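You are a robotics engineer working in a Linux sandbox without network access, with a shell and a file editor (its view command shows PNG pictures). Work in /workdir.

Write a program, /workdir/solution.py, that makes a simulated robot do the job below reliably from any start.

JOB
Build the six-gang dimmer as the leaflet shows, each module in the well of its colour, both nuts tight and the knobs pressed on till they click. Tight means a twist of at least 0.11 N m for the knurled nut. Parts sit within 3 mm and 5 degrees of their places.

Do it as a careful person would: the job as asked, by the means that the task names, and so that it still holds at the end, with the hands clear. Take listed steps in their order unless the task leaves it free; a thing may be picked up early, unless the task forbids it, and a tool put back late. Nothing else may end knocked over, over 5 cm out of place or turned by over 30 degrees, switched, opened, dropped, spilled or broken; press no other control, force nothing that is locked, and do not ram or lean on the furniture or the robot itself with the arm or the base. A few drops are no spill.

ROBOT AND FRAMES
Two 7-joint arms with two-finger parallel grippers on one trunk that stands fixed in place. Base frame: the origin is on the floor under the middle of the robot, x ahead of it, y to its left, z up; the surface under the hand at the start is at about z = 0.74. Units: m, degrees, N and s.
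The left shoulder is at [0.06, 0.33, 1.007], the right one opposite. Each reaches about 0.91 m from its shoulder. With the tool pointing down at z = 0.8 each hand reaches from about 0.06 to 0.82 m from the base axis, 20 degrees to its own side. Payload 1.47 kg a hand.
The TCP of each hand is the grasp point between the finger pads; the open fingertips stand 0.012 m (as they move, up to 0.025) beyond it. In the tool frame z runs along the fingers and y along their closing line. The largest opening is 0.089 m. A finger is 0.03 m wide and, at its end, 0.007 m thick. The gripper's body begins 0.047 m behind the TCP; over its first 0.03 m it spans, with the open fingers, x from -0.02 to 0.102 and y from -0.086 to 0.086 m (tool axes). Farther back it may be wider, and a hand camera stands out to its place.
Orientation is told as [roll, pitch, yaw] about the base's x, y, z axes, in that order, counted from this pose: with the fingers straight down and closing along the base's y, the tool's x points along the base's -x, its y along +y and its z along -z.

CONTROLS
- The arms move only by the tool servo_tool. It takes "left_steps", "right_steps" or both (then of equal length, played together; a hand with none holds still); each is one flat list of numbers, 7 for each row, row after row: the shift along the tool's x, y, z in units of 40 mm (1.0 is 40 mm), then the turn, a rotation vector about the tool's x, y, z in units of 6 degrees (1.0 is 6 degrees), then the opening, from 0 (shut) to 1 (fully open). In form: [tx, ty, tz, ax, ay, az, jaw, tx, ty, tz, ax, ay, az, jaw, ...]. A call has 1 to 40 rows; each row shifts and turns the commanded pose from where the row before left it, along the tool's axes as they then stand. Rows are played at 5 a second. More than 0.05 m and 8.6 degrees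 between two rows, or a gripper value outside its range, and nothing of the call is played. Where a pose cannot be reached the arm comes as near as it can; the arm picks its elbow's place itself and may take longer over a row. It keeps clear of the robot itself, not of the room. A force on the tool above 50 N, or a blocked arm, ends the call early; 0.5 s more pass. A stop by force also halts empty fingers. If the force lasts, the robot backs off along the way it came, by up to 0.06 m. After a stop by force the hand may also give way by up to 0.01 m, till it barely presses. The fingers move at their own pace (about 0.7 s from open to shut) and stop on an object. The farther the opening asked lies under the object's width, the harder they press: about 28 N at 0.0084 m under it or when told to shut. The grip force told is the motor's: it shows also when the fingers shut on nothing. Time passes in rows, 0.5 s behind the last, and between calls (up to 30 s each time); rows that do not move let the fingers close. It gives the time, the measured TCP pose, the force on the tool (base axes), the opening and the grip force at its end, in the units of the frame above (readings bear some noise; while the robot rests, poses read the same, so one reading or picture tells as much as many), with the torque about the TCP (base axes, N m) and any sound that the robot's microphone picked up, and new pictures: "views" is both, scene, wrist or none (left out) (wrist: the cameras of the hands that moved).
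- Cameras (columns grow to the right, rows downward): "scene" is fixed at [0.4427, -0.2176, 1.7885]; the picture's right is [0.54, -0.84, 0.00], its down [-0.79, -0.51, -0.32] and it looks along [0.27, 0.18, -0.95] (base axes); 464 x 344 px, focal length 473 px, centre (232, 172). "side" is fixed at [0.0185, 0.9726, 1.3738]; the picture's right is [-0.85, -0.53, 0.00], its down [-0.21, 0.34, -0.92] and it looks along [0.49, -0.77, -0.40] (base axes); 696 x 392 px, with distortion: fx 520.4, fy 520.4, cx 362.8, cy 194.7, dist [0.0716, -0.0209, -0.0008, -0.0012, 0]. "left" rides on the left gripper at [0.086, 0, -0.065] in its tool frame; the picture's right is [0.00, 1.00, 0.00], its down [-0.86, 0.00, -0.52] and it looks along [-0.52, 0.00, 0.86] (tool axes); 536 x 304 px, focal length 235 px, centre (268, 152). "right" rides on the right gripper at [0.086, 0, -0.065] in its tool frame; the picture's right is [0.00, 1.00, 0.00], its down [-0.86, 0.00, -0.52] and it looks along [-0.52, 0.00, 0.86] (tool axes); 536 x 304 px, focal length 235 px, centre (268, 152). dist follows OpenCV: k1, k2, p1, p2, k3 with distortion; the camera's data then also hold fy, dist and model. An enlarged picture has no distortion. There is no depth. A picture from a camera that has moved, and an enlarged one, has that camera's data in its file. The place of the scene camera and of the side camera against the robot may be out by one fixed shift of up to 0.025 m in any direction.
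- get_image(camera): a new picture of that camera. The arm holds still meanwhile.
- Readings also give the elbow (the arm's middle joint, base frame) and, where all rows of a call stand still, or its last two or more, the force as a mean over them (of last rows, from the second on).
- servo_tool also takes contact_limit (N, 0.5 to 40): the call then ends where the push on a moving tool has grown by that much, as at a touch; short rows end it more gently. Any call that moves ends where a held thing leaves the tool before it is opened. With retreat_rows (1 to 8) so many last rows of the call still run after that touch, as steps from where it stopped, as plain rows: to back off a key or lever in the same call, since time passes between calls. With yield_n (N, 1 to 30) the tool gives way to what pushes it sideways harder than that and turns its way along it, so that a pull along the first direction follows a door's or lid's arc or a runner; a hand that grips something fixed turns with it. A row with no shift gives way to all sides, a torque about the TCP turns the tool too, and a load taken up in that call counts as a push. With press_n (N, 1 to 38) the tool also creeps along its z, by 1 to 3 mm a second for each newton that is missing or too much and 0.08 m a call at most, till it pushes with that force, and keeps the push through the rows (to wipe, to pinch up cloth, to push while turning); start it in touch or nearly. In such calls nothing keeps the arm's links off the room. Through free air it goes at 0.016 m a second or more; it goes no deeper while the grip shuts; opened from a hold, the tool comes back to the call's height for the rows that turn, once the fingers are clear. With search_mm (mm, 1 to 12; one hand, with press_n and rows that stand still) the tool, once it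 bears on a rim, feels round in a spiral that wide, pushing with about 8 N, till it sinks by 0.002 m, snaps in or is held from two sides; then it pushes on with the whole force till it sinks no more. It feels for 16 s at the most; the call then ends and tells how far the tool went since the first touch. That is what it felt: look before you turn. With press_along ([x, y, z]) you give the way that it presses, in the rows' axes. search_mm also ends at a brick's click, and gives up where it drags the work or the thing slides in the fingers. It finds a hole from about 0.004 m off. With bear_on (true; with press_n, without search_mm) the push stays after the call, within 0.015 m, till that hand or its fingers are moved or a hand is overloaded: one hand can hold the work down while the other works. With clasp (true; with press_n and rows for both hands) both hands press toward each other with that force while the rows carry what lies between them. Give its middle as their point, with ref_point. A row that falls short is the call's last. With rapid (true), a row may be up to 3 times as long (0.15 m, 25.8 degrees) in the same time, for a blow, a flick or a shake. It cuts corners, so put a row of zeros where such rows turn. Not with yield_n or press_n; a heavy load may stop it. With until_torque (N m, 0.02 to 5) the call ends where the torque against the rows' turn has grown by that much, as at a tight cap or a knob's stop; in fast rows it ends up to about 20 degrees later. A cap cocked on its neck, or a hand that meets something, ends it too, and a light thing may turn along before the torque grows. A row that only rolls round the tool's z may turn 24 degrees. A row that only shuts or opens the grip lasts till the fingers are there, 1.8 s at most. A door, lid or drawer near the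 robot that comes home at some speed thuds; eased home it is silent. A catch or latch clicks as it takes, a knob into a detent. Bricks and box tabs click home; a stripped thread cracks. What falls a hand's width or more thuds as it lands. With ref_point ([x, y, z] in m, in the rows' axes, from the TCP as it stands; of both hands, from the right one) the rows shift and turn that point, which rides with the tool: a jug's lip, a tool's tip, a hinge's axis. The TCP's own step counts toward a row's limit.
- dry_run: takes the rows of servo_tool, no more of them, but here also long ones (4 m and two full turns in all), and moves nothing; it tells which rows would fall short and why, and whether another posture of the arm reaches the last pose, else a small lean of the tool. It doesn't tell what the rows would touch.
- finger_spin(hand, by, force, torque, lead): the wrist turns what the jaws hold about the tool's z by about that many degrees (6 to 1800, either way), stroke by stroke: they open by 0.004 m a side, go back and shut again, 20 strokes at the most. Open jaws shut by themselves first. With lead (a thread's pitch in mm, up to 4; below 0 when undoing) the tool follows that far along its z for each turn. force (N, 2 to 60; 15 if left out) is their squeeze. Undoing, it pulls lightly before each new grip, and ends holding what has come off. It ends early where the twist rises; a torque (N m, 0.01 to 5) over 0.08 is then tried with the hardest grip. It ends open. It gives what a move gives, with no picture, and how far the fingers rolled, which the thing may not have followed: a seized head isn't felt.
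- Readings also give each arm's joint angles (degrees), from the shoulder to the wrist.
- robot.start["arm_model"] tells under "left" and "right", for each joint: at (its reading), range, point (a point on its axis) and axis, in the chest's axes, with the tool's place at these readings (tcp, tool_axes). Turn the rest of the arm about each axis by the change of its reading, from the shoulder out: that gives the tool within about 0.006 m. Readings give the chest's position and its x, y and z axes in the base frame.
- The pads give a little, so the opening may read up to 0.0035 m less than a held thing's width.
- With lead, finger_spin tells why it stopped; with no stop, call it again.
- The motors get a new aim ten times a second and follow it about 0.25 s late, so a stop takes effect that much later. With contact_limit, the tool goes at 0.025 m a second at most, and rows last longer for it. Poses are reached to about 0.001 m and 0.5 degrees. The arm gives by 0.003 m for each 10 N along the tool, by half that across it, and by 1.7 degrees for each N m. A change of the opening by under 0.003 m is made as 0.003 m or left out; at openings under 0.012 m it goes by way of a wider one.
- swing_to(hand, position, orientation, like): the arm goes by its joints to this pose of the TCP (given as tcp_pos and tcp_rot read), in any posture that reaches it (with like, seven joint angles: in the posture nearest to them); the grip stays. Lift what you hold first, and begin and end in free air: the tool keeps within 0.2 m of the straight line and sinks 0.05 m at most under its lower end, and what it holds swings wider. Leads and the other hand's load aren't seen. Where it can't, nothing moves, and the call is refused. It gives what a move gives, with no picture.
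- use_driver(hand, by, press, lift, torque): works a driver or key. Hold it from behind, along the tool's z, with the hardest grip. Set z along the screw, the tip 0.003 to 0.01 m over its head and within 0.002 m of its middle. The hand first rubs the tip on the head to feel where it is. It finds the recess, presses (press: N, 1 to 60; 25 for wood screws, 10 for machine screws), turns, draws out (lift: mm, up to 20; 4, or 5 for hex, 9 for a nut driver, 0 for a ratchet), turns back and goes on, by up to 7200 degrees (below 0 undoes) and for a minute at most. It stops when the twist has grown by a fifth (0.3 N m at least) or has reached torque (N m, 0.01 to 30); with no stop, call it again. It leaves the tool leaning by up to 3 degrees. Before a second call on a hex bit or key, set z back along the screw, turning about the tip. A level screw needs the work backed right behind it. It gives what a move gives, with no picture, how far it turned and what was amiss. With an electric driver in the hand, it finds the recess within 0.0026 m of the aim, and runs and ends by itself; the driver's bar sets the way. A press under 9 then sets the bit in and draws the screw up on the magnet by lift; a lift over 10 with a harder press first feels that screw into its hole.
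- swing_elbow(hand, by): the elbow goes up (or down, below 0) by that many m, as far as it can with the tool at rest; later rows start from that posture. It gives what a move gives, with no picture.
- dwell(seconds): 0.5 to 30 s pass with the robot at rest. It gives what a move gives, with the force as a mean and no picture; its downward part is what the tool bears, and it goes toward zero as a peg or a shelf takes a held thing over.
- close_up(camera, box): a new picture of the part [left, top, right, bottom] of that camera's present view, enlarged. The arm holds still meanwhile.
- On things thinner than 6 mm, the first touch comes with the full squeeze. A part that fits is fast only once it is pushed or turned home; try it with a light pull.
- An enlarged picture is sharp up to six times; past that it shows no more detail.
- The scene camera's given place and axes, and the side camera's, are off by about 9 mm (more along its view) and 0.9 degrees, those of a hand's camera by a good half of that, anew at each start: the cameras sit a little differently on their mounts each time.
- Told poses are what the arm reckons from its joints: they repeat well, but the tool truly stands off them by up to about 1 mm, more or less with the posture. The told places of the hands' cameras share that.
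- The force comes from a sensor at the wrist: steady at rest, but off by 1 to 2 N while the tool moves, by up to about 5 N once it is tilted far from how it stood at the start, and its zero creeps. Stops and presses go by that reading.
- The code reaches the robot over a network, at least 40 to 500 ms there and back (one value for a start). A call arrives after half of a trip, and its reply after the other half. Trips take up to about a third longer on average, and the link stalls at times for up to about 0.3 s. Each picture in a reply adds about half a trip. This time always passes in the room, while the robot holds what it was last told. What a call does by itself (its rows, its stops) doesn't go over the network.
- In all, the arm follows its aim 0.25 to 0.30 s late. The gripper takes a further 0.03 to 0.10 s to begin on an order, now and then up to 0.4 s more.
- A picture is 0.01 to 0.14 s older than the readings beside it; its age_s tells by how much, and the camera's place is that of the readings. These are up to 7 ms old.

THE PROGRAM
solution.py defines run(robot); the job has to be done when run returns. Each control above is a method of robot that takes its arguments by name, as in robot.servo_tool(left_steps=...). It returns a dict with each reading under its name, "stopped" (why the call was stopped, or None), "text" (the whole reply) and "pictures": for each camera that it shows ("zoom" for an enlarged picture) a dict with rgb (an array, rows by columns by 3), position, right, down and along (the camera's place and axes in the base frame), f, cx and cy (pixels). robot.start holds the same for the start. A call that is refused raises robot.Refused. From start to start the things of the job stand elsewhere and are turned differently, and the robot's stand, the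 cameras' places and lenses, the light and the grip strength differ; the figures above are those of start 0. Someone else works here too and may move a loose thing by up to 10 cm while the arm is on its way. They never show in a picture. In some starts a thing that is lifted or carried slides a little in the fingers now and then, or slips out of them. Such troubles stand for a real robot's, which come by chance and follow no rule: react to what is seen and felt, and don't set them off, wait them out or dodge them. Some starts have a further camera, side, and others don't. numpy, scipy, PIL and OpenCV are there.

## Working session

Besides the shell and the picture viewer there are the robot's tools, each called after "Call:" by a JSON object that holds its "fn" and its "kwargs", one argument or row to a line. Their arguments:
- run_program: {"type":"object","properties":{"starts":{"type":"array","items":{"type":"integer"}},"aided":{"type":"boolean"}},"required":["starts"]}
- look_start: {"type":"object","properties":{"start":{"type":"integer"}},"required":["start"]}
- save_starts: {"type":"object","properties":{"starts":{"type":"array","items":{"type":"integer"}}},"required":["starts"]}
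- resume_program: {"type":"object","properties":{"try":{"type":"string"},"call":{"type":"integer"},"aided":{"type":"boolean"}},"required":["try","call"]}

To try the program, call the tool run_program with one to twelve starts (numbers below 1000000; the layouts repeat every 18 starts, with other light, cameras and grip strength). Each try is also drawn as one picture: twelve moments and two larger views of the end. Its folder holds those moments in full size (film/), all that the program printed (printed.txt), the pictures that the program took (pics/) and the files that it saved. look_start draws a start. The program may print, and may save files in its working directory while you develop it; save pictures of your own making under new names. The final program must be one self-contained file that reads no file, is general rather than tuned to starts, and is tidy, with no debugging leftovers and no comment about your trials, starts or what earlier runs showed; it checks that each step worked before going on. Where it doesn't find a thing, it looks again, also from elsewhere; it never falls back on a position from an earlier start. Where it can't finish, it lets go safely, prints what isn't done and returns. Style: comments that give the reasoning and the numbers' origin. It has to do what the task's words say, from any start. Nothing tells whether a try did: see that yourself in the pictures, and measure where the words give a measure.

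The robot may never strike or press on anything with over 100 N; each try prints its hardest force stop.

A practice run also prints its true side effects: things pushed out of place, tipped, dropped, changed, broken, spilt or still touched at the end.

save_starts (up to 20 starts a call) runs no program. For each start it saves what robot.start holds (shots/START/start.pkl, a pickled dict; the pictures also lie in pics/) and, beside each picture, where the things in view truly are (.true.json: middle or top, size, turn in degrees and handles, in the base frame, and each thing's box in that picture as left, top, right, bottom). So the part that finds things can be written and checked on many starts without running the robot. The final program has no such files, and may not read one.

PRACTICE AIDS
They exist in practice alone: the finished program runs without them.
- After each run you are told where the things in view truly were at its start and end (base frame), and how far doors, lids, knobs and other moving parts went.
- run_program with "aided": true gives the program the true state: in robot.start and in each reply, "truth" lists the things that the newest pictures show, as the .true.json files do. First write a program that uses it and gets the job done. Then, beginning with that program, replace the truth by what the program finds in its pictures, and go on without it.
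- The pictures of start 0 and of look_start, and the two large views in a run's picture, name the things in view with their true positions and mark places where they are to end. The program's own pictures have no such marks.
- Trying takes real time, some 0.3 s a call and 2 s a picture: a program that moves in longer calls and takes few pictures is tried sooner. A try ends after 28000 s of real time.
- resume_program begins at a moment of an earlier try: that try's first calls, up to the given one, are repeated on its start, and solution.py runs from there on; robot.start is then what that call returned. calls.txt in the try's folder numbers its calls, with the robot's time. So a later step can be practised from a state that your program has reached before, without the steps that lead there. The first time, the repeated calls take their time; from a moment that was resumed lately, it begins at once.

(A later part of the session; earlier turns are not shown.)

View /tmp/m.png

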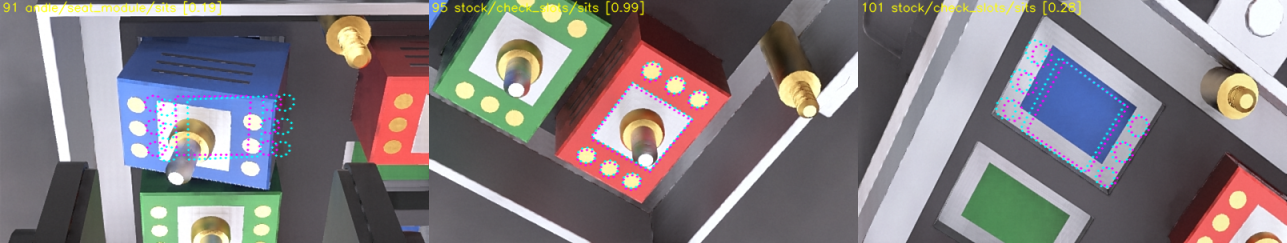

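```bash
cd /workdir; ls; ls dev src runs; wc -l src/*; cat src/p0_head.py src/p1_vision.py
```

```text
dev
pics
runs
shots
solution.py
src
start0
dev:
build.py
c1.py
dl.py
e1.py
e2.py
e3.py
e4.py
e5.py
e6.py
e7.py
e8.py
e9.py
ed.py
fit0.py
fit1.py
fit2.py
fit3.py
fit4.py
he.npy
hooks.py
lay.py
lg.sh
mk.sh
mk2.sh
mock.py
mont.py
off.py
show.py
t1.py
t2.py
t3.py
t4.py
t5.py
t6.py
t7.py
v2.npy
x1.py
xl2.py
xlib.py

runs:
002_start0
003_start0
004_start0
005_start0
007_start0
008_start0
009_start0
010_start0
011_start0
012_start0
013_start0
014_start0
015_start0
016_start0
017_start0
018_start0
019_start1
019_start2
019_start6
020_start0
020_start13
020_start16
020_start3
021_start13
022_start0
022_start12
022_start16
022_start2
022_start3
022_start8
023_start12
024_start0
024_start12
024_start2
024_start8
025_start1
025_start10
025_start11
025_start13
025_start14
025_start15
025_start17
025_start4
025_start5
025_start6
025_start7
025_start9

src:
p0_head.py
p1_vision.py
p2_arm.py
p3_plan.py
p4_job.py
  154 src/p0_head.py
  314 src/p1_vision.py
  214 src/p2_arm.py
  187 src/p3_plan.py
  438 src/p4_job.py
 1307 total
"""Build the six-gang dimmer: six modules, the faceplate, two nuts, six knobs.

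Everything is found with the hand cameras. They first survey the table, then work out their own
mounting error from several views of the screwed-down box. Each part is looked at again just
before it is taken and once more in the fingers, is lowered by touch, and is checked afterwards.
Lengths are in metres and angles in degrees.
"""
import itertools
import math

import cv2
import numpy as np
from scipy import ndimage
from scipy.optimize import least_squares
from scipy.spatial.transform import Rotation

# The kit's sizes, as enlarged pictures and the fingertips measure them.
TABLE = 0.74
FLOOR = TABLE + 0.004                # the wells' floors, which bear the colour patches
PLATE_SEAT = 0.0327                  # the fitted plate's face above the wells' floors
PLATE_SIZE = 0.164
REST_HEIGHT = TABLE + 0.038          # the plate's face while it lies on its rest
WELLS = np.array([(x, y, 0.0) for y in (-0.03, 0.03) for x in (-0.0356, 0.0, 0.0356)])
STUDS = np.array([(-0.061, 0.0, 0.0), (0.061, 0.0, 0.0)])
HUES = {"red": (-25, 15), "green": (80, 165), "blue": (195, 255), "gold": (25, 62)}
COLOURS = ("red", "green", "blue")

FULL_OPENING = 0.0888
CAMERA_PITCH = 31                    # with the hand leaning by this much its camera looks straight down
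CARRY_HEIGHT = TABLE + 0.066         # 12 mm over the tallest thing of the kit, a fitted knob
UP = np.array([0.0, 0.0, 1.0])


class Setback(Exception):
    """A step did not work, and has to begin again with a new look."""


# ---------------------------------------------------------------------------------- geometry

def wrap(angle, period=360):
    return (angle + period / 2) % period - period / 2


def heading(angle):
    return np.array([math.cos(math.radians(angle)), math.sin(math.radians(angle)), 0.0])


def bearing(vector):
    return math.degrees(math.atan2(vector[1], vector[0]))


def apart(one, other):
    return math.hypot(one[0] - other[0], one[1] - other[1])


def turn(angle):
    """Rotation about the vertical."""
    return np.column_stack([heading(angle), heading(angle + 90), UP])


def rotation_vector(matrix):
    return Rotation.from_matrix(matrix).as_rotvec()


def tool_axes(facing, lean=0.0):
    """The tool's axes with its camera side toward `facing` and its fingers leaning out that way."""
    sin, cos = math.sin(math.radians(lean)), math.cos(math.radians(lean))
    x, z = heading(facing) * cos + UP * sin, heading(facing) * sin - UP * cos
    return np.column_stack([x, np.cross(z, x), z])


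def fingertip(width):
    """How far the tips stand beyond the TCP (12 to 25 mm): each finger swings on a 55 mm link."""
    return math.sqrt(0.055 ** 2 - (width / 2 - 0.009) ** 2) - 0.03


class Pose:
    """A frame: the place of its origin and its axes as columns. A part's origin is under its middle."""

    def __init__(self, place, axes=np.eye(3)):
        self.place, self.axes = np.array(place, float), axes

    def __call__(self, points):
        return self.place + np.asarray(points) @ self.axes.T

    def __matmul__(self, other):
        return Pose(self(other.place), self.axes @ other.axes)

    def inverse(self):
        return Pose(-self.axes.T @ self.place, self.axes.T)

    def nudged(self, change):
        """Shifted by change[:3] and turned about its origin by the rotation vector change[3:]."""
        return Pose(self.place + change[:3], Rotation.from_rotvec(change[3:]).as_matrix() @ self.axes)

    def moved(self, change):
        """The same along and about its own axes."""
        return self @ Pose(np.zeros(3)).nudged(change)

    def change_to(self, other):
        return np.append(other.place - self.place, rotation_vector(other.axes @ self.axes.T))

    def raised(self, height):
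        return Pose(self.place + UP * height, self.axes)

    @property
    def yaw(self):
        return bearing(self.axes[:, 0])

    @property
    def tilt(self):
        return math.degrees(math.acos(np.clip(self.axes[2, 2], -1, 1)))


class Grid:
    """Square cells over a part of the table; arrays on it are indexed [x, y]."""

    def __init__(self, low, high, cell):
        self.low, self.cell = np.array(low[:2], float), cell
        self.shape = tuple(np.round((np.array(high[:2]) - self.low) / cell).astype(int) + 1)
        self.xy = self.low + cell * np.moveaxis(np.indices(self.shape), 0, -1)

    def points(self, height):
        return np.dstack([self.xy, np.full(self.shape, height)])

    def place(self, index, height=TABLE):
        return np.append(self.low + self.cell * np.asarray(index), height)

    def read(self, array, place):
        index = np.round((place[:2] - self.low) / self.cell).astype(int)
        return array[tuple(np.clip(index, 0, np.array(self.shape) - 1))]

    def shifted(self, array, offset):
        """For each cell, the array's value at `offset` from it."""
        move = np.float32([[1, 0, -offset[1] / self.cell], [0, 1, -offset[0] / self.cell]])
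        return cv2.warpAffine(array, move, self.shape[::-1])

    def blur(self, array, sigma):
        return cv2.GaussianBlur(array, (0, 0), sigma / self.cell)

    def morph(self, array, operation, diameter):
        size = 2 * round(diameter / self.cell / 2) + 1
        disc = cv2.getStructuringElement(cv2.MORPH_ELLIPSE, (size, size))
        return cv2.morphologyEx(np.float32(array), operation, disc)

    def blobs(self, mask, smallest, largest):
        """The middles of the mask's patches whose area lies in that range."""
        _, _, stats, middles = cv2.connectedComponentsWithStats(np.uint8(mask))
        areas = stats[1:, cv2.CC_STAT_AREA] * self.cell ** 2
        return [self.place(middle[::-1]) for middle in middles[1:][(smallest < areas) & (areas < largest)]]


BENCH = Grid((0.28, -0.7), (1.04, 0.66), 0.002)     # the table, as far as the hands can reach

from p0_head import *

# ------------------------------------------------------------------------------------ seeing

class View:
    """A hand camera's picture. The arm's mount correction is applied each time it is used."""

    def __init__(self, arm, picture):
        self.arm = arm
        self.rgb = cv2.GaussianBlur(np.float32(picture["rgb"]), (0, 0), 0.6)
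        axes = np.column_stack([picture[key] for key in ("right", "down", "along")])
        self.told = Pose(picture["position"], Rotation.from_matrix(axes).as_matrix())
        self.focal = picture["f"]
        self.centre = np.array([picture["cx"], picture["cy"]]) - 0.5     # as an array index
        self.fingers = arm.measured(finger_corners(arm.width))

    def camera(self, mount=None):
        return self.told.moved(self.arm.mount if mount is None else mount)

    def project(self, points, mount=None):
        local = self.camera(mount).inverse()(points)
        return self.centre + self.focal * local[..., :2] / np.maximum(local[..., 2:], 1e-3)

    def scale(self, place):
        """Pixels for each metre at that place."""
        return self.focal / self.camera().inverse()(place)[2]

    def plan(self, image, grid, height):
        """The image as seen from straight above, for what lies at that height."""
        return sample(image, self.project(grid.points(height)), cv2.BORDER_CONSTANT)

    def unhidden(self):
        """1 where the hand's own fingers are not in the way."""
        mask = np.ones(self.rgb.shape[:2], np.float32)
        for finger in self.fingers:
            cv2.fillConvexPoly(mask, cv2.convexHull(np.int32(self.project(finger))), 0)
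        return mask

    def contrast(self):
        """Brightness as a multiple of the table's, which makes up the darker part of a wide view."""
        brightness = self.rgb.mean(2)
        return brightness / np.percentile(brightness[self.unhidden() > 0], 30)

    def colour(self, name):
        """The saturation of the pixels of that hue, damped in the dark, where grain has a hue too."""
        hue, saturation, value = cv2.split(cv2.cvtColor(self.rgb, cv2.COLOR_RGB2HSV))
        low, high = HUES[name]
        return saturation * value / (value + 15) * ((hue - low) % 360 < high - low)


def finger_corners(width):
    """Corners round each finger and its linkage, in the tool's frame."""
    profile = ((-0.002, 0.002), (0.014, 0.002), (-0.002, -0.065), (0.045, -0.065))
    return np.array([[(x, side * (width / 2 + y), fingertip(width) + z) for x in (-0.017, 0.017) for y, z in profile]
                     for side in (-1, 1)])


def sample(image, pixels, border=cv2.BORDER_REPLICATE):
    pixels = np.float32(pixels)
    return cv2.remap(np.float32(image), pixels[..., 0], pixels[..., 1], cv2.INTER_LINEAR, borderMode=border)


def rectangle(size_x, size_y, centre):
    return np.array([(1, 1, 0), (1, -1, 0), (-1, -1, 0), (-1, 1, 0)]) * (size_x / 2, size_y / 2, 0) + centre


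def circle(diameter, centre):
    return np.array([heading(angle) for angle in range(0, 360, 10)]) * diameter / 2 + centre


def colourful(rgb):
    return (rgb.max(2) - rgb.min(2)) / 100


def pale(rgb):
    """High on white and gold; on red, green and blue two of the three channels are low."""
    return np.median(rgb, 2) / 100


def bright(rgb):
    return rgb.mean(2) / 100


def golden(rgb):
    """High on brass, dark or lit, and on its burnt-out highlights."""
    green, blue = rgb[..., 1], rgb[..., 2]
    return np.clip(np.maximum((green - blue) / (green + 15) / 0.3, (green - 200) / 40), 0, 1)


# A shape is the image in which its edges show, and convex pieces, each with the way that image
# changes across the piece's outline: 1 falls outward, -1 rises, 0 either.
MODULE_DOTS = [(x, y, 0.03) for x in (-0.007, 0, 0.007) for y in (-0.0142, 0.0142)]
NUT_PROFILE = ((0.0177, 0), (0.0189, 0.0112), (0.012, 0.0135))
SHAPES = {
    "box": (colourful, [(rectangle(0.0177, 0.0277, well), 1) for well in WELLS]),
    "module": (pale, [(rectangle(0.0181, 0.0181, (0, 0, 0.03)), 1)] + [(circle(0.0046, dot), 1) for dot in MODULE_DOTS]),
    "knob": (bright, [(circle(0.0216, (0, 0, 0.016)), 0), (circle(0.0238, (0, 0, 0.0146)), 0)]),
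    "nut": (golden, [(np.vstack([circle(diameter, (0, 0, z)) for diameter, z in NUT_PROFILE]), 1)]),
    "plate": (bright, [(rectangle(PLATE_SIZE, PLATE_SIZE, (0, 0, 0)), 1)] + [(circle(0.0118, hole), -1) for hole in WELLS]),
}


def outline(view, pieces, pose):
    """Points 1.5 mm apart on the pieces' outlines as the view sees them, their normals in the picture and signs."""
    points, normals, signs = [], [], []
    for piece, sign in pieces:
        pixels = view.project(pose(piece))
        hull = cv2.convexHull(np.float32(pixels), returnPoints=False)[:, 0]
        following = np.roll(hull, -1)
        sides = pixels[following] - pixels[hull]
        lengths = np.linalg.norm(sides, axis=1)
        ends = np.cumsum(lengths)
        count = int(np.clip(ends[-1] / view.scale(pose.place) / 0.0015, 10, 120))
        along = (np.arange(count) + 0.5) * ends[-1] / count
        side = np.searchsorted(ends, along)
        share = ((ends[side] - along) / lengths[side])[:, None]
        points.append(piece[hull[side]] * share + piece[following[side]] * (1 - share))
        normals.append(sides[side, ::-1] * (1, -1) / lengths[side, None])
        signs.append(np.full(count, sign))
    return np.vstack(points), np.vstack(normals), np.concatenate(signs)


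def edge_strength(image, pixels, normals, signs):
    """The image's step across the outline at pixels[point, trial], counted the way its sign asks."""
    across, along = 0.75 * normals[:, None], normals[:, None, ::-1] * (1, -1)
    fall = sum(sample(image, pixels + k * along - across) - sample(image, pixels + k * along + across) for k in (-1, 0, 1)) / 3
    return np.where(signs[:, None] == 0, abs(fall), fall * signs[:, None])


def fit(kind, view, start, spread, reach=0.003):
    """Lay a shape's outlines on the edges in the view, from at most `reach` off.

    `spread` is how far each of the six pose values may be expected to lie from `start`, in its axes;
    0 holds one fixed. Gives the pose, and the share of the outline that has an edge within 0.3 mm or 0.6 pixels.
    """
    feature, pieces = SHAPES[kind]
    image, spread, scale = feature(view.rgb), np.array(spread, float), view.scale(start.place)
    # First slide the whole outline about: single points would each run to the nearest edge, right or wrong.
    points, normals, signs = outline(view, pieces, start)
    shifts = np.mgrid[-1:1:41j, -1:1:41j].reshape(2, -1).T * reach * scale
    strength = edge_strength(image, view.project(start(points))[:, None] + shifts, normals, signs)
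    shift = shifts[np.argmax(np.sqrt(np.maximum(strength, 0)).sum(0))]
    values = np.zeros(6)
    for leeway in (0.001, 0.0007, 0.0005, 0.0004):
        pose = start.moved(values * spread)
        points, normals, signs = outline(view, pieces, pose)
        pixels = view.project(pose(points)) + shift
        steps = np.linspace(-1, 1, 25) * max(leeway * scale, 1.5)
        strength = edge_strength(image, pixels[:, None] + steps[:, None] * normals[:, None], normals, signs)
        best, peak = strength.argmax(1), strength.max(1)
        top = np.maximum(strength - 0.7 * peak[:, None], 0) + 1e-9
        found = pixels + (top @ steps / top.sum(1))[:, None] * normals
        inside = ((pixels > 2) & (pixels < np.array(image.shape[::-1]) - 3)).all(1)
        inside &= sample(view.unhidden(), pixels[None])[0] > 0.5
        sharp = inside & (peak > 0.05) & (0 < best) & (best < len(steps) - 1)

        def misses(trial):
            return ((view.project(start.moved(trial * spread)(points)) - found) * normals).sum(1)[sharp] / scale

        def residuals(trial):
            # Cauchy's loss: an edge that is hidden or mistaken has little say.
            miss = misses(trial) / (leeway / 2)
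            return np.append(np.sign(miss) * np.sqrt(np.log1p(miss ** 2)), trial)

        if shift.any():
            values = least_squares(lambda trial: np.append(misses(trial) / leeway, trial), values, method="lm").x
        values, shift = least_squares(residuals, values, method="lm", max_nfev=100).x, np.zeros(2)
    return start.moved(values * spread), np.sum(abs(misses(values)) < max(0.0003, 0.6 / scale)) / max(inside.sum(), 0.4 * len(inside))


def solve_mount(sightings, box):
    """The camera's mount error and the box's pose that best explain (view, box pose as seen) pairs.

    Also gives the root mean square of what stays unexplained.
    """
    corners = np.vstack([piece for piece, _ in SHAPES["box"][1]])
    seen = [view.project(pose(corners)) for view, pose in sightings]
    # The mount is out by some 5 mm and half a degree; the box stands level at a known height.
    spread = np.array([0.01] * 3 + [0.02] * 3 + [0.02, 0.02, 0.0005, 0, 0, 0.1])

    def residuals(values):
        mount, change = np.split(values * spread, 2)
        misses = [(view.project(box.nudged(change)(corners), mount) - pixels) / view.scale(box.place)
                  for (view, _), pixels in zip(sightings, seen)]
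        return np.append(np.ravel(misses) / 0.001, values)

    solution = least_squares(residuals, np.zeros(12), loss="soft_l1", f_scale=0.5)
    mount, change = np.split(solution.x * spread, 2)
    return mount, box.nudged(change), 0.001 * np.sqrt(np.mean(solution.fun[:-12] ** 2))


def find_lattice(feature, height):
    """Score and pose of the best six marks at the wells' spacing; the weakest of the six counts."""
    best = (-np.inf, None)
    for yaw in range(0, 180, 4):
        score = np.min([BENCH.shifted(feature, mark) for mark in WELLS @ turn(yaw).T], 0)
        index = np.unravel_index(np.argmax(score), score.shape)
        if score[index] > best[0]:
            best = (score[index], Pose(BENCH.place(index, height), turn(yaw)))
    return best


def detect_box(view):
    """The box, by the six colour patches in its dark wells."""
    plan = view.plan(sum(view.colour(name) for name in COLOURS), BENCH, FLOOR)
    return find_lattice((BENCH.blur(plan, 0.006) - BENCH.blur(plan, 0.014)) * ~sheets(view), FLOOR)


def detect_plate(view, height=REST_HEIGHT):
    """The plate, by the six dark holes in its bright face."""
    plan = BENCH.blur(view.plan(bright(view.rgb), BENCH, height), 0.002)
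    return find_lattice(BENCH.morph(plan, cv2.MORPH_BLACKHAT, 0.02), height)


def sheets(view):
    """Where the view shows something large and bright (leaflet, plate, floor) in place of the table."""
    mask = BENCH.morph(view.plan(view.contrast(), BENCH, TABLE) > 1.45, cv2.MORPH_CLOSE, 0.006)
    solid = BENCH.morph(mask, cv2.MORPH_OPEN, 0.016)
    return BENCH.morph(ndimage.binary_fill_holes(BENCH.morph(solid, cv2.MORPH_CLOSE, 0.03)), cv2.MORPH_OPEN, 0.05) > 0


def match_module(view, colour, near):
    """Score and pose of a module's top: a coloured face with a pale square and six gold dots."""
    grid = Grid(near - 0.044, near + 0.044, 0.001)
    plan = view.plan(view.colour(colour), grid, near[2] + 0.03)
    cells = Grid((-0.024, -0.024), (0.024, 0.024), 0.001).xy
    best = (-np.inf, None)
    for yaw in range(0, 180, 4):
        x, y = np.moveaxis(abs(cells @ turn(yaw)[:2, :2]), -1, 0)
        marks = (np.maximum(x, y) < 0.009) | (np.hypot(np.minimum(x, abs(x - 0.007)), y - 0.014) < 0.0022)
        face = (x < 0.0135) & (y < 0.019) & ~marks
        score = cv2.matchTemplate(plan, np.float32(face / face.sum() - marks / marks.sum()), cv2.TM_CCORR)
        index = np.unravel_index(np.argmax(score), score.shape)
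        if score[index] > best[0]:
            best = (score[index], Pose(grid.place(np.add(index, 24), near[2]), turn(yaw)))
    return best


class Part:
    """A loose module (with its colour), nut or knob. `slant` is how obliquely it was seen."""

    def __init__(self, kind, pose, colour=None, slant=0.0):
        self.kind, self.pose, self.colour, self.slant, self.failures = kind, pose, colour, slant, 0

    @property
    def place(self):
        return self.pose.place


def detect_parts(view):
    """The modules, nuts and knobs that stand in this view."""
    found = []
    for colour in COLOURS:
        mask = BENCH.morph(view.plan(view.colour(colour), BENCH, TABLE + 0.025) > 0.3, cv2.MORPH_CLOSE, 0.016)
        for middle in BENCH.blobs(mask, 5e-4, 4e-3):
            score, pose = match_module(view, colour, middle)
            if score > 0.1:
                found.append(Part("module", pose, colour))
    gold = BENCH.morph(view.plan(view.colour("gold"), BENCH, TABLE + 0.008) > 0.25, cv2.MORPH_CLOSE, 0.01)
    round_parts = [Part("nut", Pose(middle)) for middle in BENCH.blobs(BENCH.morph(gold, cv2.MORPH_OPEN, 0.008), 1e-4, 8e-4)]
    # A knob's top is brighter than what lies round it, on all but two of twelve sides.
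    plan = BENCH.blur(view.plan(view.contrast(), BENCH, TABLE + 0.016), 0.0015)
    steps = [BENCH.shifted(plan, heading(a) * 0.008) - BENCH.shifted(plan, heading(a) * 0.016) for a in range(0, 360, 30)]
    score = BENCH.blur(np.sort(steps, 0)[2], 0.002)
    peaks = (score > 0.25) & (score >= BENCH.morph(score, cv2.MORPH_DILATE, 0.03))
    round_parts += [Part("knob", Pose(BENCH.place(index))) for index in np.argwhere(peaks)]
    for part in round_parts:    # a module's top has gold and bright marks, and a nut is bright too
        if all(apart(part.place, other.place) > (0.026 if other.kind == "module" else 0.016) for other in found):
            found.append(part)
    camera = view.camera().place
    for part in found:
        part.slant = apart(part.place, camera) / (camera[2] - TABLE)
    whole = BENCH.morph(view.plan(view.unhidden(), BENCH, TABLE + 0.015) > 0.99, cv2.MORPH_ERODE, 0.026) * ~sheets(view)
    return [part for part in found if BENCH.read(whole, part.place)]


def shared(views, feature):
    """The cells of the table's plane that have the feature in every view that shows them."""
    common, seen = np.ones(BENCH.shape, bool), np.zeros(BENCH.shape, bool)
    for view in views:
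        visible = view.plan(view.unhidden(), BENCH, TABLE) > 0.99
        common &= ~visible | (view.plan(feature(view), BENCH, TABLE) > 0.5)
        seen |= visible
    return common & seen


def detect_table(views):
    """For each cell, how far it lies inside the table: the hull of the largest plain grey area."""
    bare = shared(views, lambda view: (abs(view.contrast() - 1) < 0.45) & (colourful(view.rgb) < 0.2))
    labels, _ = ndimage.label(BENCH.morph(bare, cv2.MORPH_OPEN, 0.02))
    cells = np.argwhere(labels == np.argmax(np.bincount(labels.ravel())[1:]) + 1)
    inside = cv2.fillConvexPoly(np.zeros(BENCH.shape, np.uint8), cv2.convexHull(np.int32(cells[:, ::-1])), 1)
    return ndimage.distance_transform_edt(inside) * BENCH.cell


def detect_leaflet(views, plate):
    """Pose (x pointing back from the middle of its foot) and width of the leaning leaflet, or None.

    Each view throws the leaflet onto another part of the table; its footprint is what they all share.
    """
    covered = shared(views, lambda view: view.contrast() > 1.3)
    beside_plate = np.linalg.norm(BENCH.xy - plate.place[:2], axis=2) > 0.125
    labels, count = ndimage.label(BENCH.morph(covered & beside_plate, cv2.MORPH_OPEN, 0.006))
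    best = None
    for label in range(1, count + 1):
        cells = BENCH.xy[labels == label]
        middle, size, angle = cv2.minAreaRect(np.float32(cells))
        back = wrap(angle, 90)
        depth, width = np.ptp(cells @ turn(back)[:2, :2], axis=0)
        # The floor beside the table is bright as well, but runs lengthwise.
        if width > max(0.2, depth) and (best is None or width > best[1]):
            best = (Pose(np.append(middle, TABLE) - heading(back) * depth / 2, turn(back)), width)
    return best
```

```bash
cd /workdir; cat src/p2_arm.py src/p3_plan.py
```

```text
from p1_vision import *

# ------------------------------------------------------------------------------------ moving

class Link:
    """The robot's controls, with the newest readings and the sounds heard so far."""

    def __init__(self, robot):
        self.robot, self.readings, self.sounds = robot, robot.start, []

    def call(self, control, **arguments):
        try:
            reply = getattr(self.robot, control)(**arguments)
        except self.robot.Refused as refusal:
            raise Setback(f"{control} was refused: {refusal}") from refusal
        if "time_s" in reply:
            self.readings = reply
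        if reply.get("heard"):
            self.sounds.append(str(reply["heard"]))
        return reply


class Arm:
    """One arm with its gripper and camera."""

    TOOL_AT_ZERO = np.diag([-1.0, 1.0, -1.0])    # the tool's axes at roll, pitch and yaw 0

    def __init__(self, link, name):
        self.link, self.name, self.side = link, name, 1 if name == "left" else -1
        start = link.readings
        self.shoulder = np.add(start["chest position"], start["arm_model"][name]["point"][0])
        # Rows start from the commanded pose, which is not told; `aim` keeps track of it.
        self.aim, self.moves_since_doubt = self.measured, 0
        self.opening, self.parked = self.width, False
        self.held = None              # the pose of the held part in the tool's frame
        self.mount = np.zeros(6)      # the camera's true pose against its told one
        self.box = None               # the box as this arm measures it, so that its own errors cancel
        self.lens = View(self, start["pictures"][name])
        self.camera = self.measured.inverse() @ self.lens.told

    def reading(self, key):
        return self.link.readings[f"{self.name}_{key}"]

    @property
    def measured(self):
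        rotation = Rotation.from_euler("xyz", self.reading("tcp_rot"), degrees=True).as_matrix()
        return Pose(self.reading("tcp_pos"), rotation @ self.TOOL_AT_ZERO)

    @property
    def width(self):
        return self.reading("grip_width")

    @property
    def holding(self):
        """The fingers are told to go well under a part's width, and get there once it has slipped out."""
        return self.held is not None and self.width > self.opening + 0.003

    @property
    def folded(self):
        """Leaning far or working near can turn the upper arm or forearm over, toward its stop."""
        return max(abs(angle) for angle in self.reading("joint angles")[2:5:2]) > 110

    def outward(self, place):
        return bearing(place - self.shoulder)

    def facing(self, pose, roll=0.0):
        """The way the camera side faces, as the angle nearest to `roll` degrees off the arm's own line."""
        near = self.outward(pose.place) + roll
        return near + wrap(bearing(pose.axes[:, 1]) + 90 - near)

    def stretch(self, pose):
        """From the shoulder to the wrist, which lies 0.247 behind the TCP and 0.076 off the tool's axis."""
        x, y, z = pose.inverse()(self.shoulder)
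        return math.hypot(z + 0.247, math.hypot(x, y) - 0.076)

    def effort(self, pose):
        """How awkward it is to come down to the pose: about 0 to 3, infinite where the arm cannot.

        The straight arm is 0.649 long; past 130 degrees of roll the last joint nears its stop.
        """
        stretch = max(self.stretch(pose), self.stretch(pose.raised(0.06)))
        roll = abs(self.facing(pose) - self.outward(pose.place))
        return roll / 100 + max(0, stretch - 0.62) / 0.012 if stretch < 0.64 and roll < 130 else math.inf

    def within_reach(self, pose, limit=0.63):
        """The pose, drawn back toward the shoulder as far as needed."""
        for _ in range(10):
            pose = Pose(pose.place - max(0, self.stretch(pose) - limit) * heading(self.outward(pose.place)), pose.axes)
        return pose

    def path(self, start, end, step=0.045, turn_step=8.0):
        """Poses one row apart. The hand turns the way that keeps the last joint off its stops."""
        first, last = self.facing(start), self.facing(end)
        attitude = turn(-first) @ start.axes
        tipping = rotation_vector(attitude.T @ turn(-last) @ end.axes)
        angle = math.hypot(last - first, math.degrees(np.linalg.norm(tipping)))
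        count = max(1, math.ceil(max(np.linalg.norm(end.place - start.place) / step, angle / turn_step)))
        return [Pose(start.place + share * (end.place - start.place),
                     turn(first + share * (last - first)) @ attitude @ Rotation.from_rotvec(share * tipping).as_matrix())
                for share in np.arange(count + 1) / count]

    def play(self, poses, **options):
        """Send the rows from pose to pose; gives why they were stopped, or None."""
        rows = []
        for before, after in zip(poses, poses[1:]):
            step = before.inverse() @ after
            rows.append([*step.place / 0.04, *np.degrees(rotation_vector(step.axes)) / 6, self.opening / FULL_OPENING])
        for first in range(0, len(rows), 40):
            steps = {f"{self.name}_steps": np.ravel(rows[first:first + 40]).tolist()}
            stopped = self.link.call("servo_tool", **steps, **options)["stopped"]
            if self.held and not self.holding:
                self.doubt_aim()
                raise Setback("the part slipped out of the fingers")
            if stopped:
                return stopped
        return None

    def doubt_aim(self):
        self.aim, self.moves_since_doubt = self.measured, 0

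    def route(self, corners, step):
        """Poses one row apart through all the corners, bent inward where a straight line leaves the reach."""
        rough = [pose for start, end in zip(corners, corners[1:]) for pose in self.path(start, end, 0.9 * step)[1:]]
        rough = [corners[0]] + [self.within_reach(pose, 0.641) for pose in rough[:-1]] + [corners[-1]]
        return [corners[0]] + [pose for start, end in zip(rough, rough[1:]) for pose in self.path(start, end, step, 8.4)[1:]]

    def move(self, target, step=0.045, via=()):
        """Go to the target through free air; three still rows let the arm's ringing of 1 mm die down."""
        for attempt in range(3):
            stopped = self.play(self.route([self.aim, *(() if attempt else via), target], step) + [target] * 3)
            if stopped:
                self.doubt_aim()
                raise Setback(stopped)
            error = target.change_to(self.measured)
            if np.linalg.norm(error[:3]) < 0.004 and np.linalg.norm(error[3:]) < 0.025:
                # The tool scatters round its aim by half a millimetre, so only the mean error is believed.
                self.moves_since_doubt += 1
                self.aim = target.nudged(error * max(0.15, 1 / (1 + self.moves_since_doubt)))
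                return
            self.doubt_aim()
        raise Setback(f"the {self.name} hand does not get to {np.round(target.place, 3)}")

    def settle(self, target):
        """Trim the pose in free air till it reads true sideways: each small move scatters anew."""
        for _ in range(4):
            error = target.change_to(self.measured)
            if np.linalg.norm(error[:2]) < 0.0004 and abs(error[2]) < 0.001 and np.linalg.norm(error[3:]) < 0.004:
                return
            self.play([self.aim] + [self.aim.nudged(-0.6 * error)] * 4)
            self.aim = target

    def touch(self, target, limit=4.0, step=0.002):
        """Go slowly toward the target until something is felt; tells whether it was."""
        start = self.aim
        stopped = self.play(self.path(start, target, step), contact_limit=limit)
        way = target.place - start.place
        share = (self.measured.place - start.place) @ way / (way @ way) if stopped else 1
        self.aim = Pose(start.place + share * way, target.axes)
        return bool(stopped)

    def press(self, force, rows=1, **options):
        """Push straight down with that force."""
        stopped = self.play([self.aim] * (rows + 1), press_n=force, press_along=(-UP @ self.aim.axes).tolist(), **options)
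        self.doubt_aim()
        if not stopped:     # the push stays: the commanded pose lies 0.65 mm deeper for each newton
            self.aim = self.aim.raised(-0.00065 * force)

    def land(self, target, step=0.0015):
        """Down till something bears the hand; gives how far over the target that is."""
        if self.touch(target, step=step):
            self.press(5, rows=3)     # a first touch may be only a brush against a chamfer
        return self.measured.place[2] - target.place[2]

    def set_jaws(self, opening):
        self.opening = min(max(opening, 0), FULL_OPENING)
        self.play([self.aim] * 3)

    def spin(self, by, torque):
        """Screw on what lies between the jaws (M5: 0.8 mm a turn); gives the angle rolled and whether it got tight."""
        facing, last_joint = self.facing(self.aim), self.reading("joint angles")[6]
        reply = self.link.call("finger_spin", hand=self.name, by=by, force=15, torque=torque, lead=0.8)
        self.opening = self.width
        self.doubt_aim()
        # The last stroke can end anywhere; roll the open hand back the way it came.
        roll = self.side * (self.reading("joint angles")[6] - last_joint)
        back = -roll - wrap(self.facing(self.aim) - facing - roll)
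        shares = np.linspace(0, 1, math.ceil(abs(back) / 20) + 1)
        poses = [Pose(self.aim.place, turn(share * back) @ self.aim.axes) for share in shares]
        self.play(poses)
        self.aim = poses[-1]
        if "nothing" in (reply["stopped"] or ""):
            raise Setback("there is no nut between the fingers")
        return reply["fingers rolled"], "twist" in (reply["stopped"] or "")

    def swing(self, target):
        """Go by the joints, into the plain posture: elbow up and wrist not folded over."""
        outward = self.outward(target.place)
        like = [-self.side * outward, 0, 0, 95, 0, 60, self.side * (self.facing(target) - outward)]
        angles = Rotation.from_matrix(target.axes @ self.TOOL_AT_ZERO).as_euler("xyz", degrees=True)
        self.link.call("swing_to", hand=self.name, position=target.place.tolist(), orientation=angles.tolist(), like=like)
        self.aim, self.moves_since_doubt = target, 5

    def view(self, place=None, radius=None):
        """A picture: all that the camera sees, or enlarged to `radius` round a place."""
        if place is None:
            picture = self.link.call("get_image", camera=self.name)["pictures"][self.name]
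        else:
            self.lens.told = self.measured @ self.camera
            size = np.array(self.lens.rgb.shape[1::-1])
            half = size * np.clip(radius * self.lens.scale(place) / size[1], 1 / 12, 1 / 2)    # sharp up to six times
            middle = np.clip(self.lens.project(place), half, size - half)
            box = [round(float(value)) for value in (*(middle - half), *(middle + half))]
            picture = self.link.call("close_up", camera=self.name, box=box)["pictures"]["zoom"]
        return View(self, picture)
from p2_arm import *

# ---------------------------------------------------------------------------------- planning

def block(xs, ys, zs, spacing):
    """Points that fill a block."""
    axes = [np.linspace(low, high, math.ceil((high - low) / spacing) + 1) for low, high in (xs, ys, zs)]
    return np.stack(np.meshgrid(*axes), -1).reshape(-1, 3)


HAND_BODY = np.vstack([
    block((-0.02, 0.102), (-0.086, 0.086), (-0.077, -0.047), 0.016),     # as the robot's data give it
    block((-0.06, 0.105), (-0.06, 0.06), (-0.16, -0.072), 0.02),         # motor and camera
    block((-0.135, 0.045), (-0.06, 0.06), (-0.31, -0.19), 0.03),         # the wrist's last joints
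])


class Grip:
    """A way to hold a part of that width, with the fingers' lowest corner `height` over its foot.

    `tool` is the tool's pose in a frame at the foot whose x is the way the hand faces. `facings`
    count from the part's own x. `inserts` tells whether the part can be fitted with this grip.
    """

    def __init__(self, width, height, lean=0, shift=0.0, facings=range(0, 360, 15), inserts=False, cost=0):
        self.width, self.lean, self.facings, self.inserts = width, lean, facings, inserts
        self.opening = width + 0.012
        self.cost = cost + lean / 20 + abs(shift) / 0.007
        axes, tip = tool_axes(0, lean), fingertip(width)
        # The more the finger leans, the nearer to its corner the part has to be for the pad to cover it.
        place = -axes @ (shift - 0.015 * min(1, lean / 45), 0, tip)
        place[2] = height - (axes @ (-0.015, 0, tip))[2]
        self.tool = Pose(place, axes)
        finger = np.vstack([block((-0.015, 0.015), (self.opening / 2, self.opening / 2 + thickness), (tip - far, tip - near), spacing)
                            for thickness, near, far, spacing in ((0.007, 0, 0.008, 0.005), (0.012, 0.008, 0.038, 0.008),
                                                                  (0.036, 0.038, 0.075, 0.012))])
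        self.points = np.vstack([finger, finger * (1, -1, 1), HAND_BODY])

    def at(self, place, facing):
        return Pose(place, turn(facing)) @ self.tool


def grips(width, height, inserting_lean, **options):
    """Upright first; each 10 degrees of lean add some 40 mm of reach, and a shift gets past a neighbour."""
    ways = [(0, 0.0), (0, 0.007), (0, -0.007), (10, 0.0), (20, 0.0), (35, 0.0), (45, 0.0), (55, 0.0)]
    return [Grip(width, height, lean, shift, inserts=lean <= inserting_lean, **options) for lean, shift in ways]


# In the box there is room for the fingers only at a module's ends, and above the wells' 9 mm walls.
# Its sides, or at the very edge of the reach its shaft, will do to fetch it nearer.
# A nut is spun about the tool's axis, so it is fitted upright.
GRIPS = {
    "module": grips(0.038, 0.016, 20, facings=(0, 180)) + grips(0.027, 0.016, -1, facings=(90, 270))
    + [Grip(0.006, 0.037, lean, cost=2) for lean in (20, 45, 55)],
    "knob": grips(0.024, 0.004, 20),
    "nut": grips(0.018, 0.003, 0),
}
# The plate is wider than the hand opens: a corner of each finger goes 5 mm into its two middle holes.
PLATE_GRIP = Grip(0.051, -0.005, 45, facings=(0, 180))

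# Solids are upright prisms: (middle, half length, half width, rounding, top) in their owner's frame.
SOLIDS = {
    "module": [((0, 0), 0.0135, 0.019, 0, 0.03), ((0, 0), 0, 0, 0.005, 0.045)],
    "knob": [((0, 0), 0, 0, 0.012, 0.016)],
    "nut": [((0, 0), 0, 0, 0.009, 0.0135)],
    "plate": [((0, 0), PLATE_SIZE / 2, PLATE_SIZE / 2, 0, 0)],
    "rest": [((0, 0), 0.057, 0.05, 0, 0)],
    # Walls, what is fitted inside, lugs, and the conduit's stub (at either of its two possible places).
    "box": [((0, 0), 0.069, 0.069, 0, 0.031), ((0, 0), 0.07, 0.042, 0, 0.051), ((0, 0), 0.091, 0.011, 0, 0.002),
            ((-0.03, -0.075), 0.011, 0.01, 0, 0.024), ((0.03, 0.075), 0.011, 0.01, 0, 0.024)],
}


def distance(points, things):
    """How near the points come to any of the (kind, pose) things."""
    nearest = 1.0
    for kind, pose in things:
        local = pose.inverse()(points)
        for middle, half_length, half_width, rounding, top in SOLIDS[kind]:
            beside = np.linalg.norm(np.maximum(abs(local[:, :2] - middle) - (half_length, half_width), 0), axis=1)
            nearest = np.hypot(np.maximum(beside - rounding, 0), np.maximum(local[:, 2] - top, 0)).min(initial=nearest)
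    return nearest


class Slot:
    """A part's place in the dimmer: where its foot comes to rest in the box's frame as it is set on."""

    def __init__(self, kind, foot, colour=None):
        self.kind, self.foot, self.colour = kind, foot, colour
        self.filled = self.done = False       # the part is set on; it is seated, tight or clicked

    def takes(self, part):
        return (self.kind, self.colour) == (part.kind, part.colour)

    def seat(self, arm, facing):
        return arm.box @ Pose(self.foot, turn(facing))


class Plan:
    """Which arm takes a part and how, and into which slot (facing `landing` from the box's x), if any."""

    def __init__(self, cost, arm, part, grip, facing, slot=None, landing=None):
        self.cost, self.arm, self.part, self.grip, self.facing = cost, arm, part, grip, facing
        self.slot, self.landing = slot, landing

    @property
    def tool(self):
        return self.grip.at(self.part.place, self.facing)


def landings(arm, grip, slots):
    """(effort, slot, facing) of the ways to the slots; the fingers have room only between the two rows."""
    ways = [(arm.effort(slot.seat(arm, facing) @ grip.tool), slot, facing) for slot in slots for facing in (0, 180)]
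    return [way for way in ways if grip.inserts and way[0] < math.inf]


class Bench:
    """What is known to stand on the table."""

    def __init__(self):
        self.fixtures, self.parts, self.leaflet, self.table = {}, [], None, None

    def leaflet_distance(self, points):
        """The leaflet leans back by 30 degrees and is 0.27 high; its place is known to about 12 mm."""
        if self.leaflet is None:
            return 1.0
        pose, width = self.leaflet
        x, y, z = pose.inverse()(points).T
        return np.max([z * 0.5 - x * 0.866, abs(y) - width / 2, z - 0.27], 0).min() - 0.012

    def clearance(self, points, without=()):
        things = [thing for thing in self.fixtures.items() if thing[0] not in without]
        things += [(part.kind, part.pose) for part in self.parts if part not in without]
        return min(distance(points[points[:, 2] < CARRY_HEIGHT], things), self.leaflet_distance(points))

    def note(self, view):
        """Take in the parts that a wide view shows on the open table."""
        for seen in detect_parts(view):
            spot = seen.place[None]
            if seen.slant > 1 or BENCH.read(self.table, seen.place) < 0.008 \
                    or distance(spot, self.fixtures.items()) < 0.007 or self.leaflet_distance(spot) < -0.01:
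                continue
            known = min(self.parts, key=lambda part: apart(part.place, seen.place), default=None)
            if known is None or apart(known.place, seen.place) > (0.026 if known.kind == "module" else 0.018):
                self.parts.append(seen)
            elif (known.kind, known.colour) == (seen.kind, seen.colour):
                if seen.slant < max(known.slant, 0.6):
                    known.pose, known.slant = seen.pose, seen.slant
            elif known.kind == "knob":      # half hidden, a module's or nut's bright top passes for one
                self.parts[self.parts.index(known)] = seen

    def plan(self, arms, parts, slots):
        """The cheapest way to take one of the parts that keeps 2 mm from all else, or None."""
        options = []
        for arm, part in itertools.product(arms, parts):
            for grip in GRIPS[part.kind]:
                # A part that this grip cannot fit is first set down at a better place, which takes as long again.
                ways = landings(arm, grip, [slot for slot in slots if slot.takes(part)])
                cost, slot, landing = min(ways, key=lambda way: way[0], default=(4, None, None))
                cost += grip.cost + 3 * part.failures + 0.5 * arm.parked
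                for facing in np.add(grip.facings, part.pose.yaw):
                    effort = arm.effort(grip.at(part.place, facing))
                    if effort < math.inf:
                        options.append(Plan(cost + effort, arm, part, grip, facing, slot, landing))
        best = None
        for option in sorted(options, key=lambda option: option.cost):
            if best and option.cost > best.cost:
                break
            clearance = self.clearance(option.tool(option.grip.points), [option.part])
            option.cost += max(0, 0.007 - clearance) / 0.002
            if clearance > 0.002 and (best is None or option.cost < best.cost):
                best = option
        return best

    def free_spot(self, plan, taker):
        """Place and facing, nearest to where the part was, to set it down for `taker` to take it upright."""
        arm, origin = plan.arm, plan.part.place
        roll = wrap(plan.facing - arm.outward(origin))
        spots = sorted(block((0.4, 0.74), (-0.5, 0.5), (TABLE, TABLE), 0.02), key=lambda spot: apart(spot, origin))
        for room, spot in itertools.product((0.06, 0.04), spots):
            if 0.4 < apart(spot, taker.shoulder) < 0.64 and self.clearance(spot[None]) > room \
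                    and apart(spot, arm.box.place) > 0.1 + room and BENCH.read(self.table, spot) > 0.08:
                for facing in arm.outward(spot) + np.array([roll, 0, 45, -45]):
                    tool = plan.grip.at(spot, facing)
                    if arm.effort(tool) < math.inf and self.clearance(tool(plan.grip.points)) > 0.008:
                        return spot, facing
        raise Setback("there is no free spot on the table")
```

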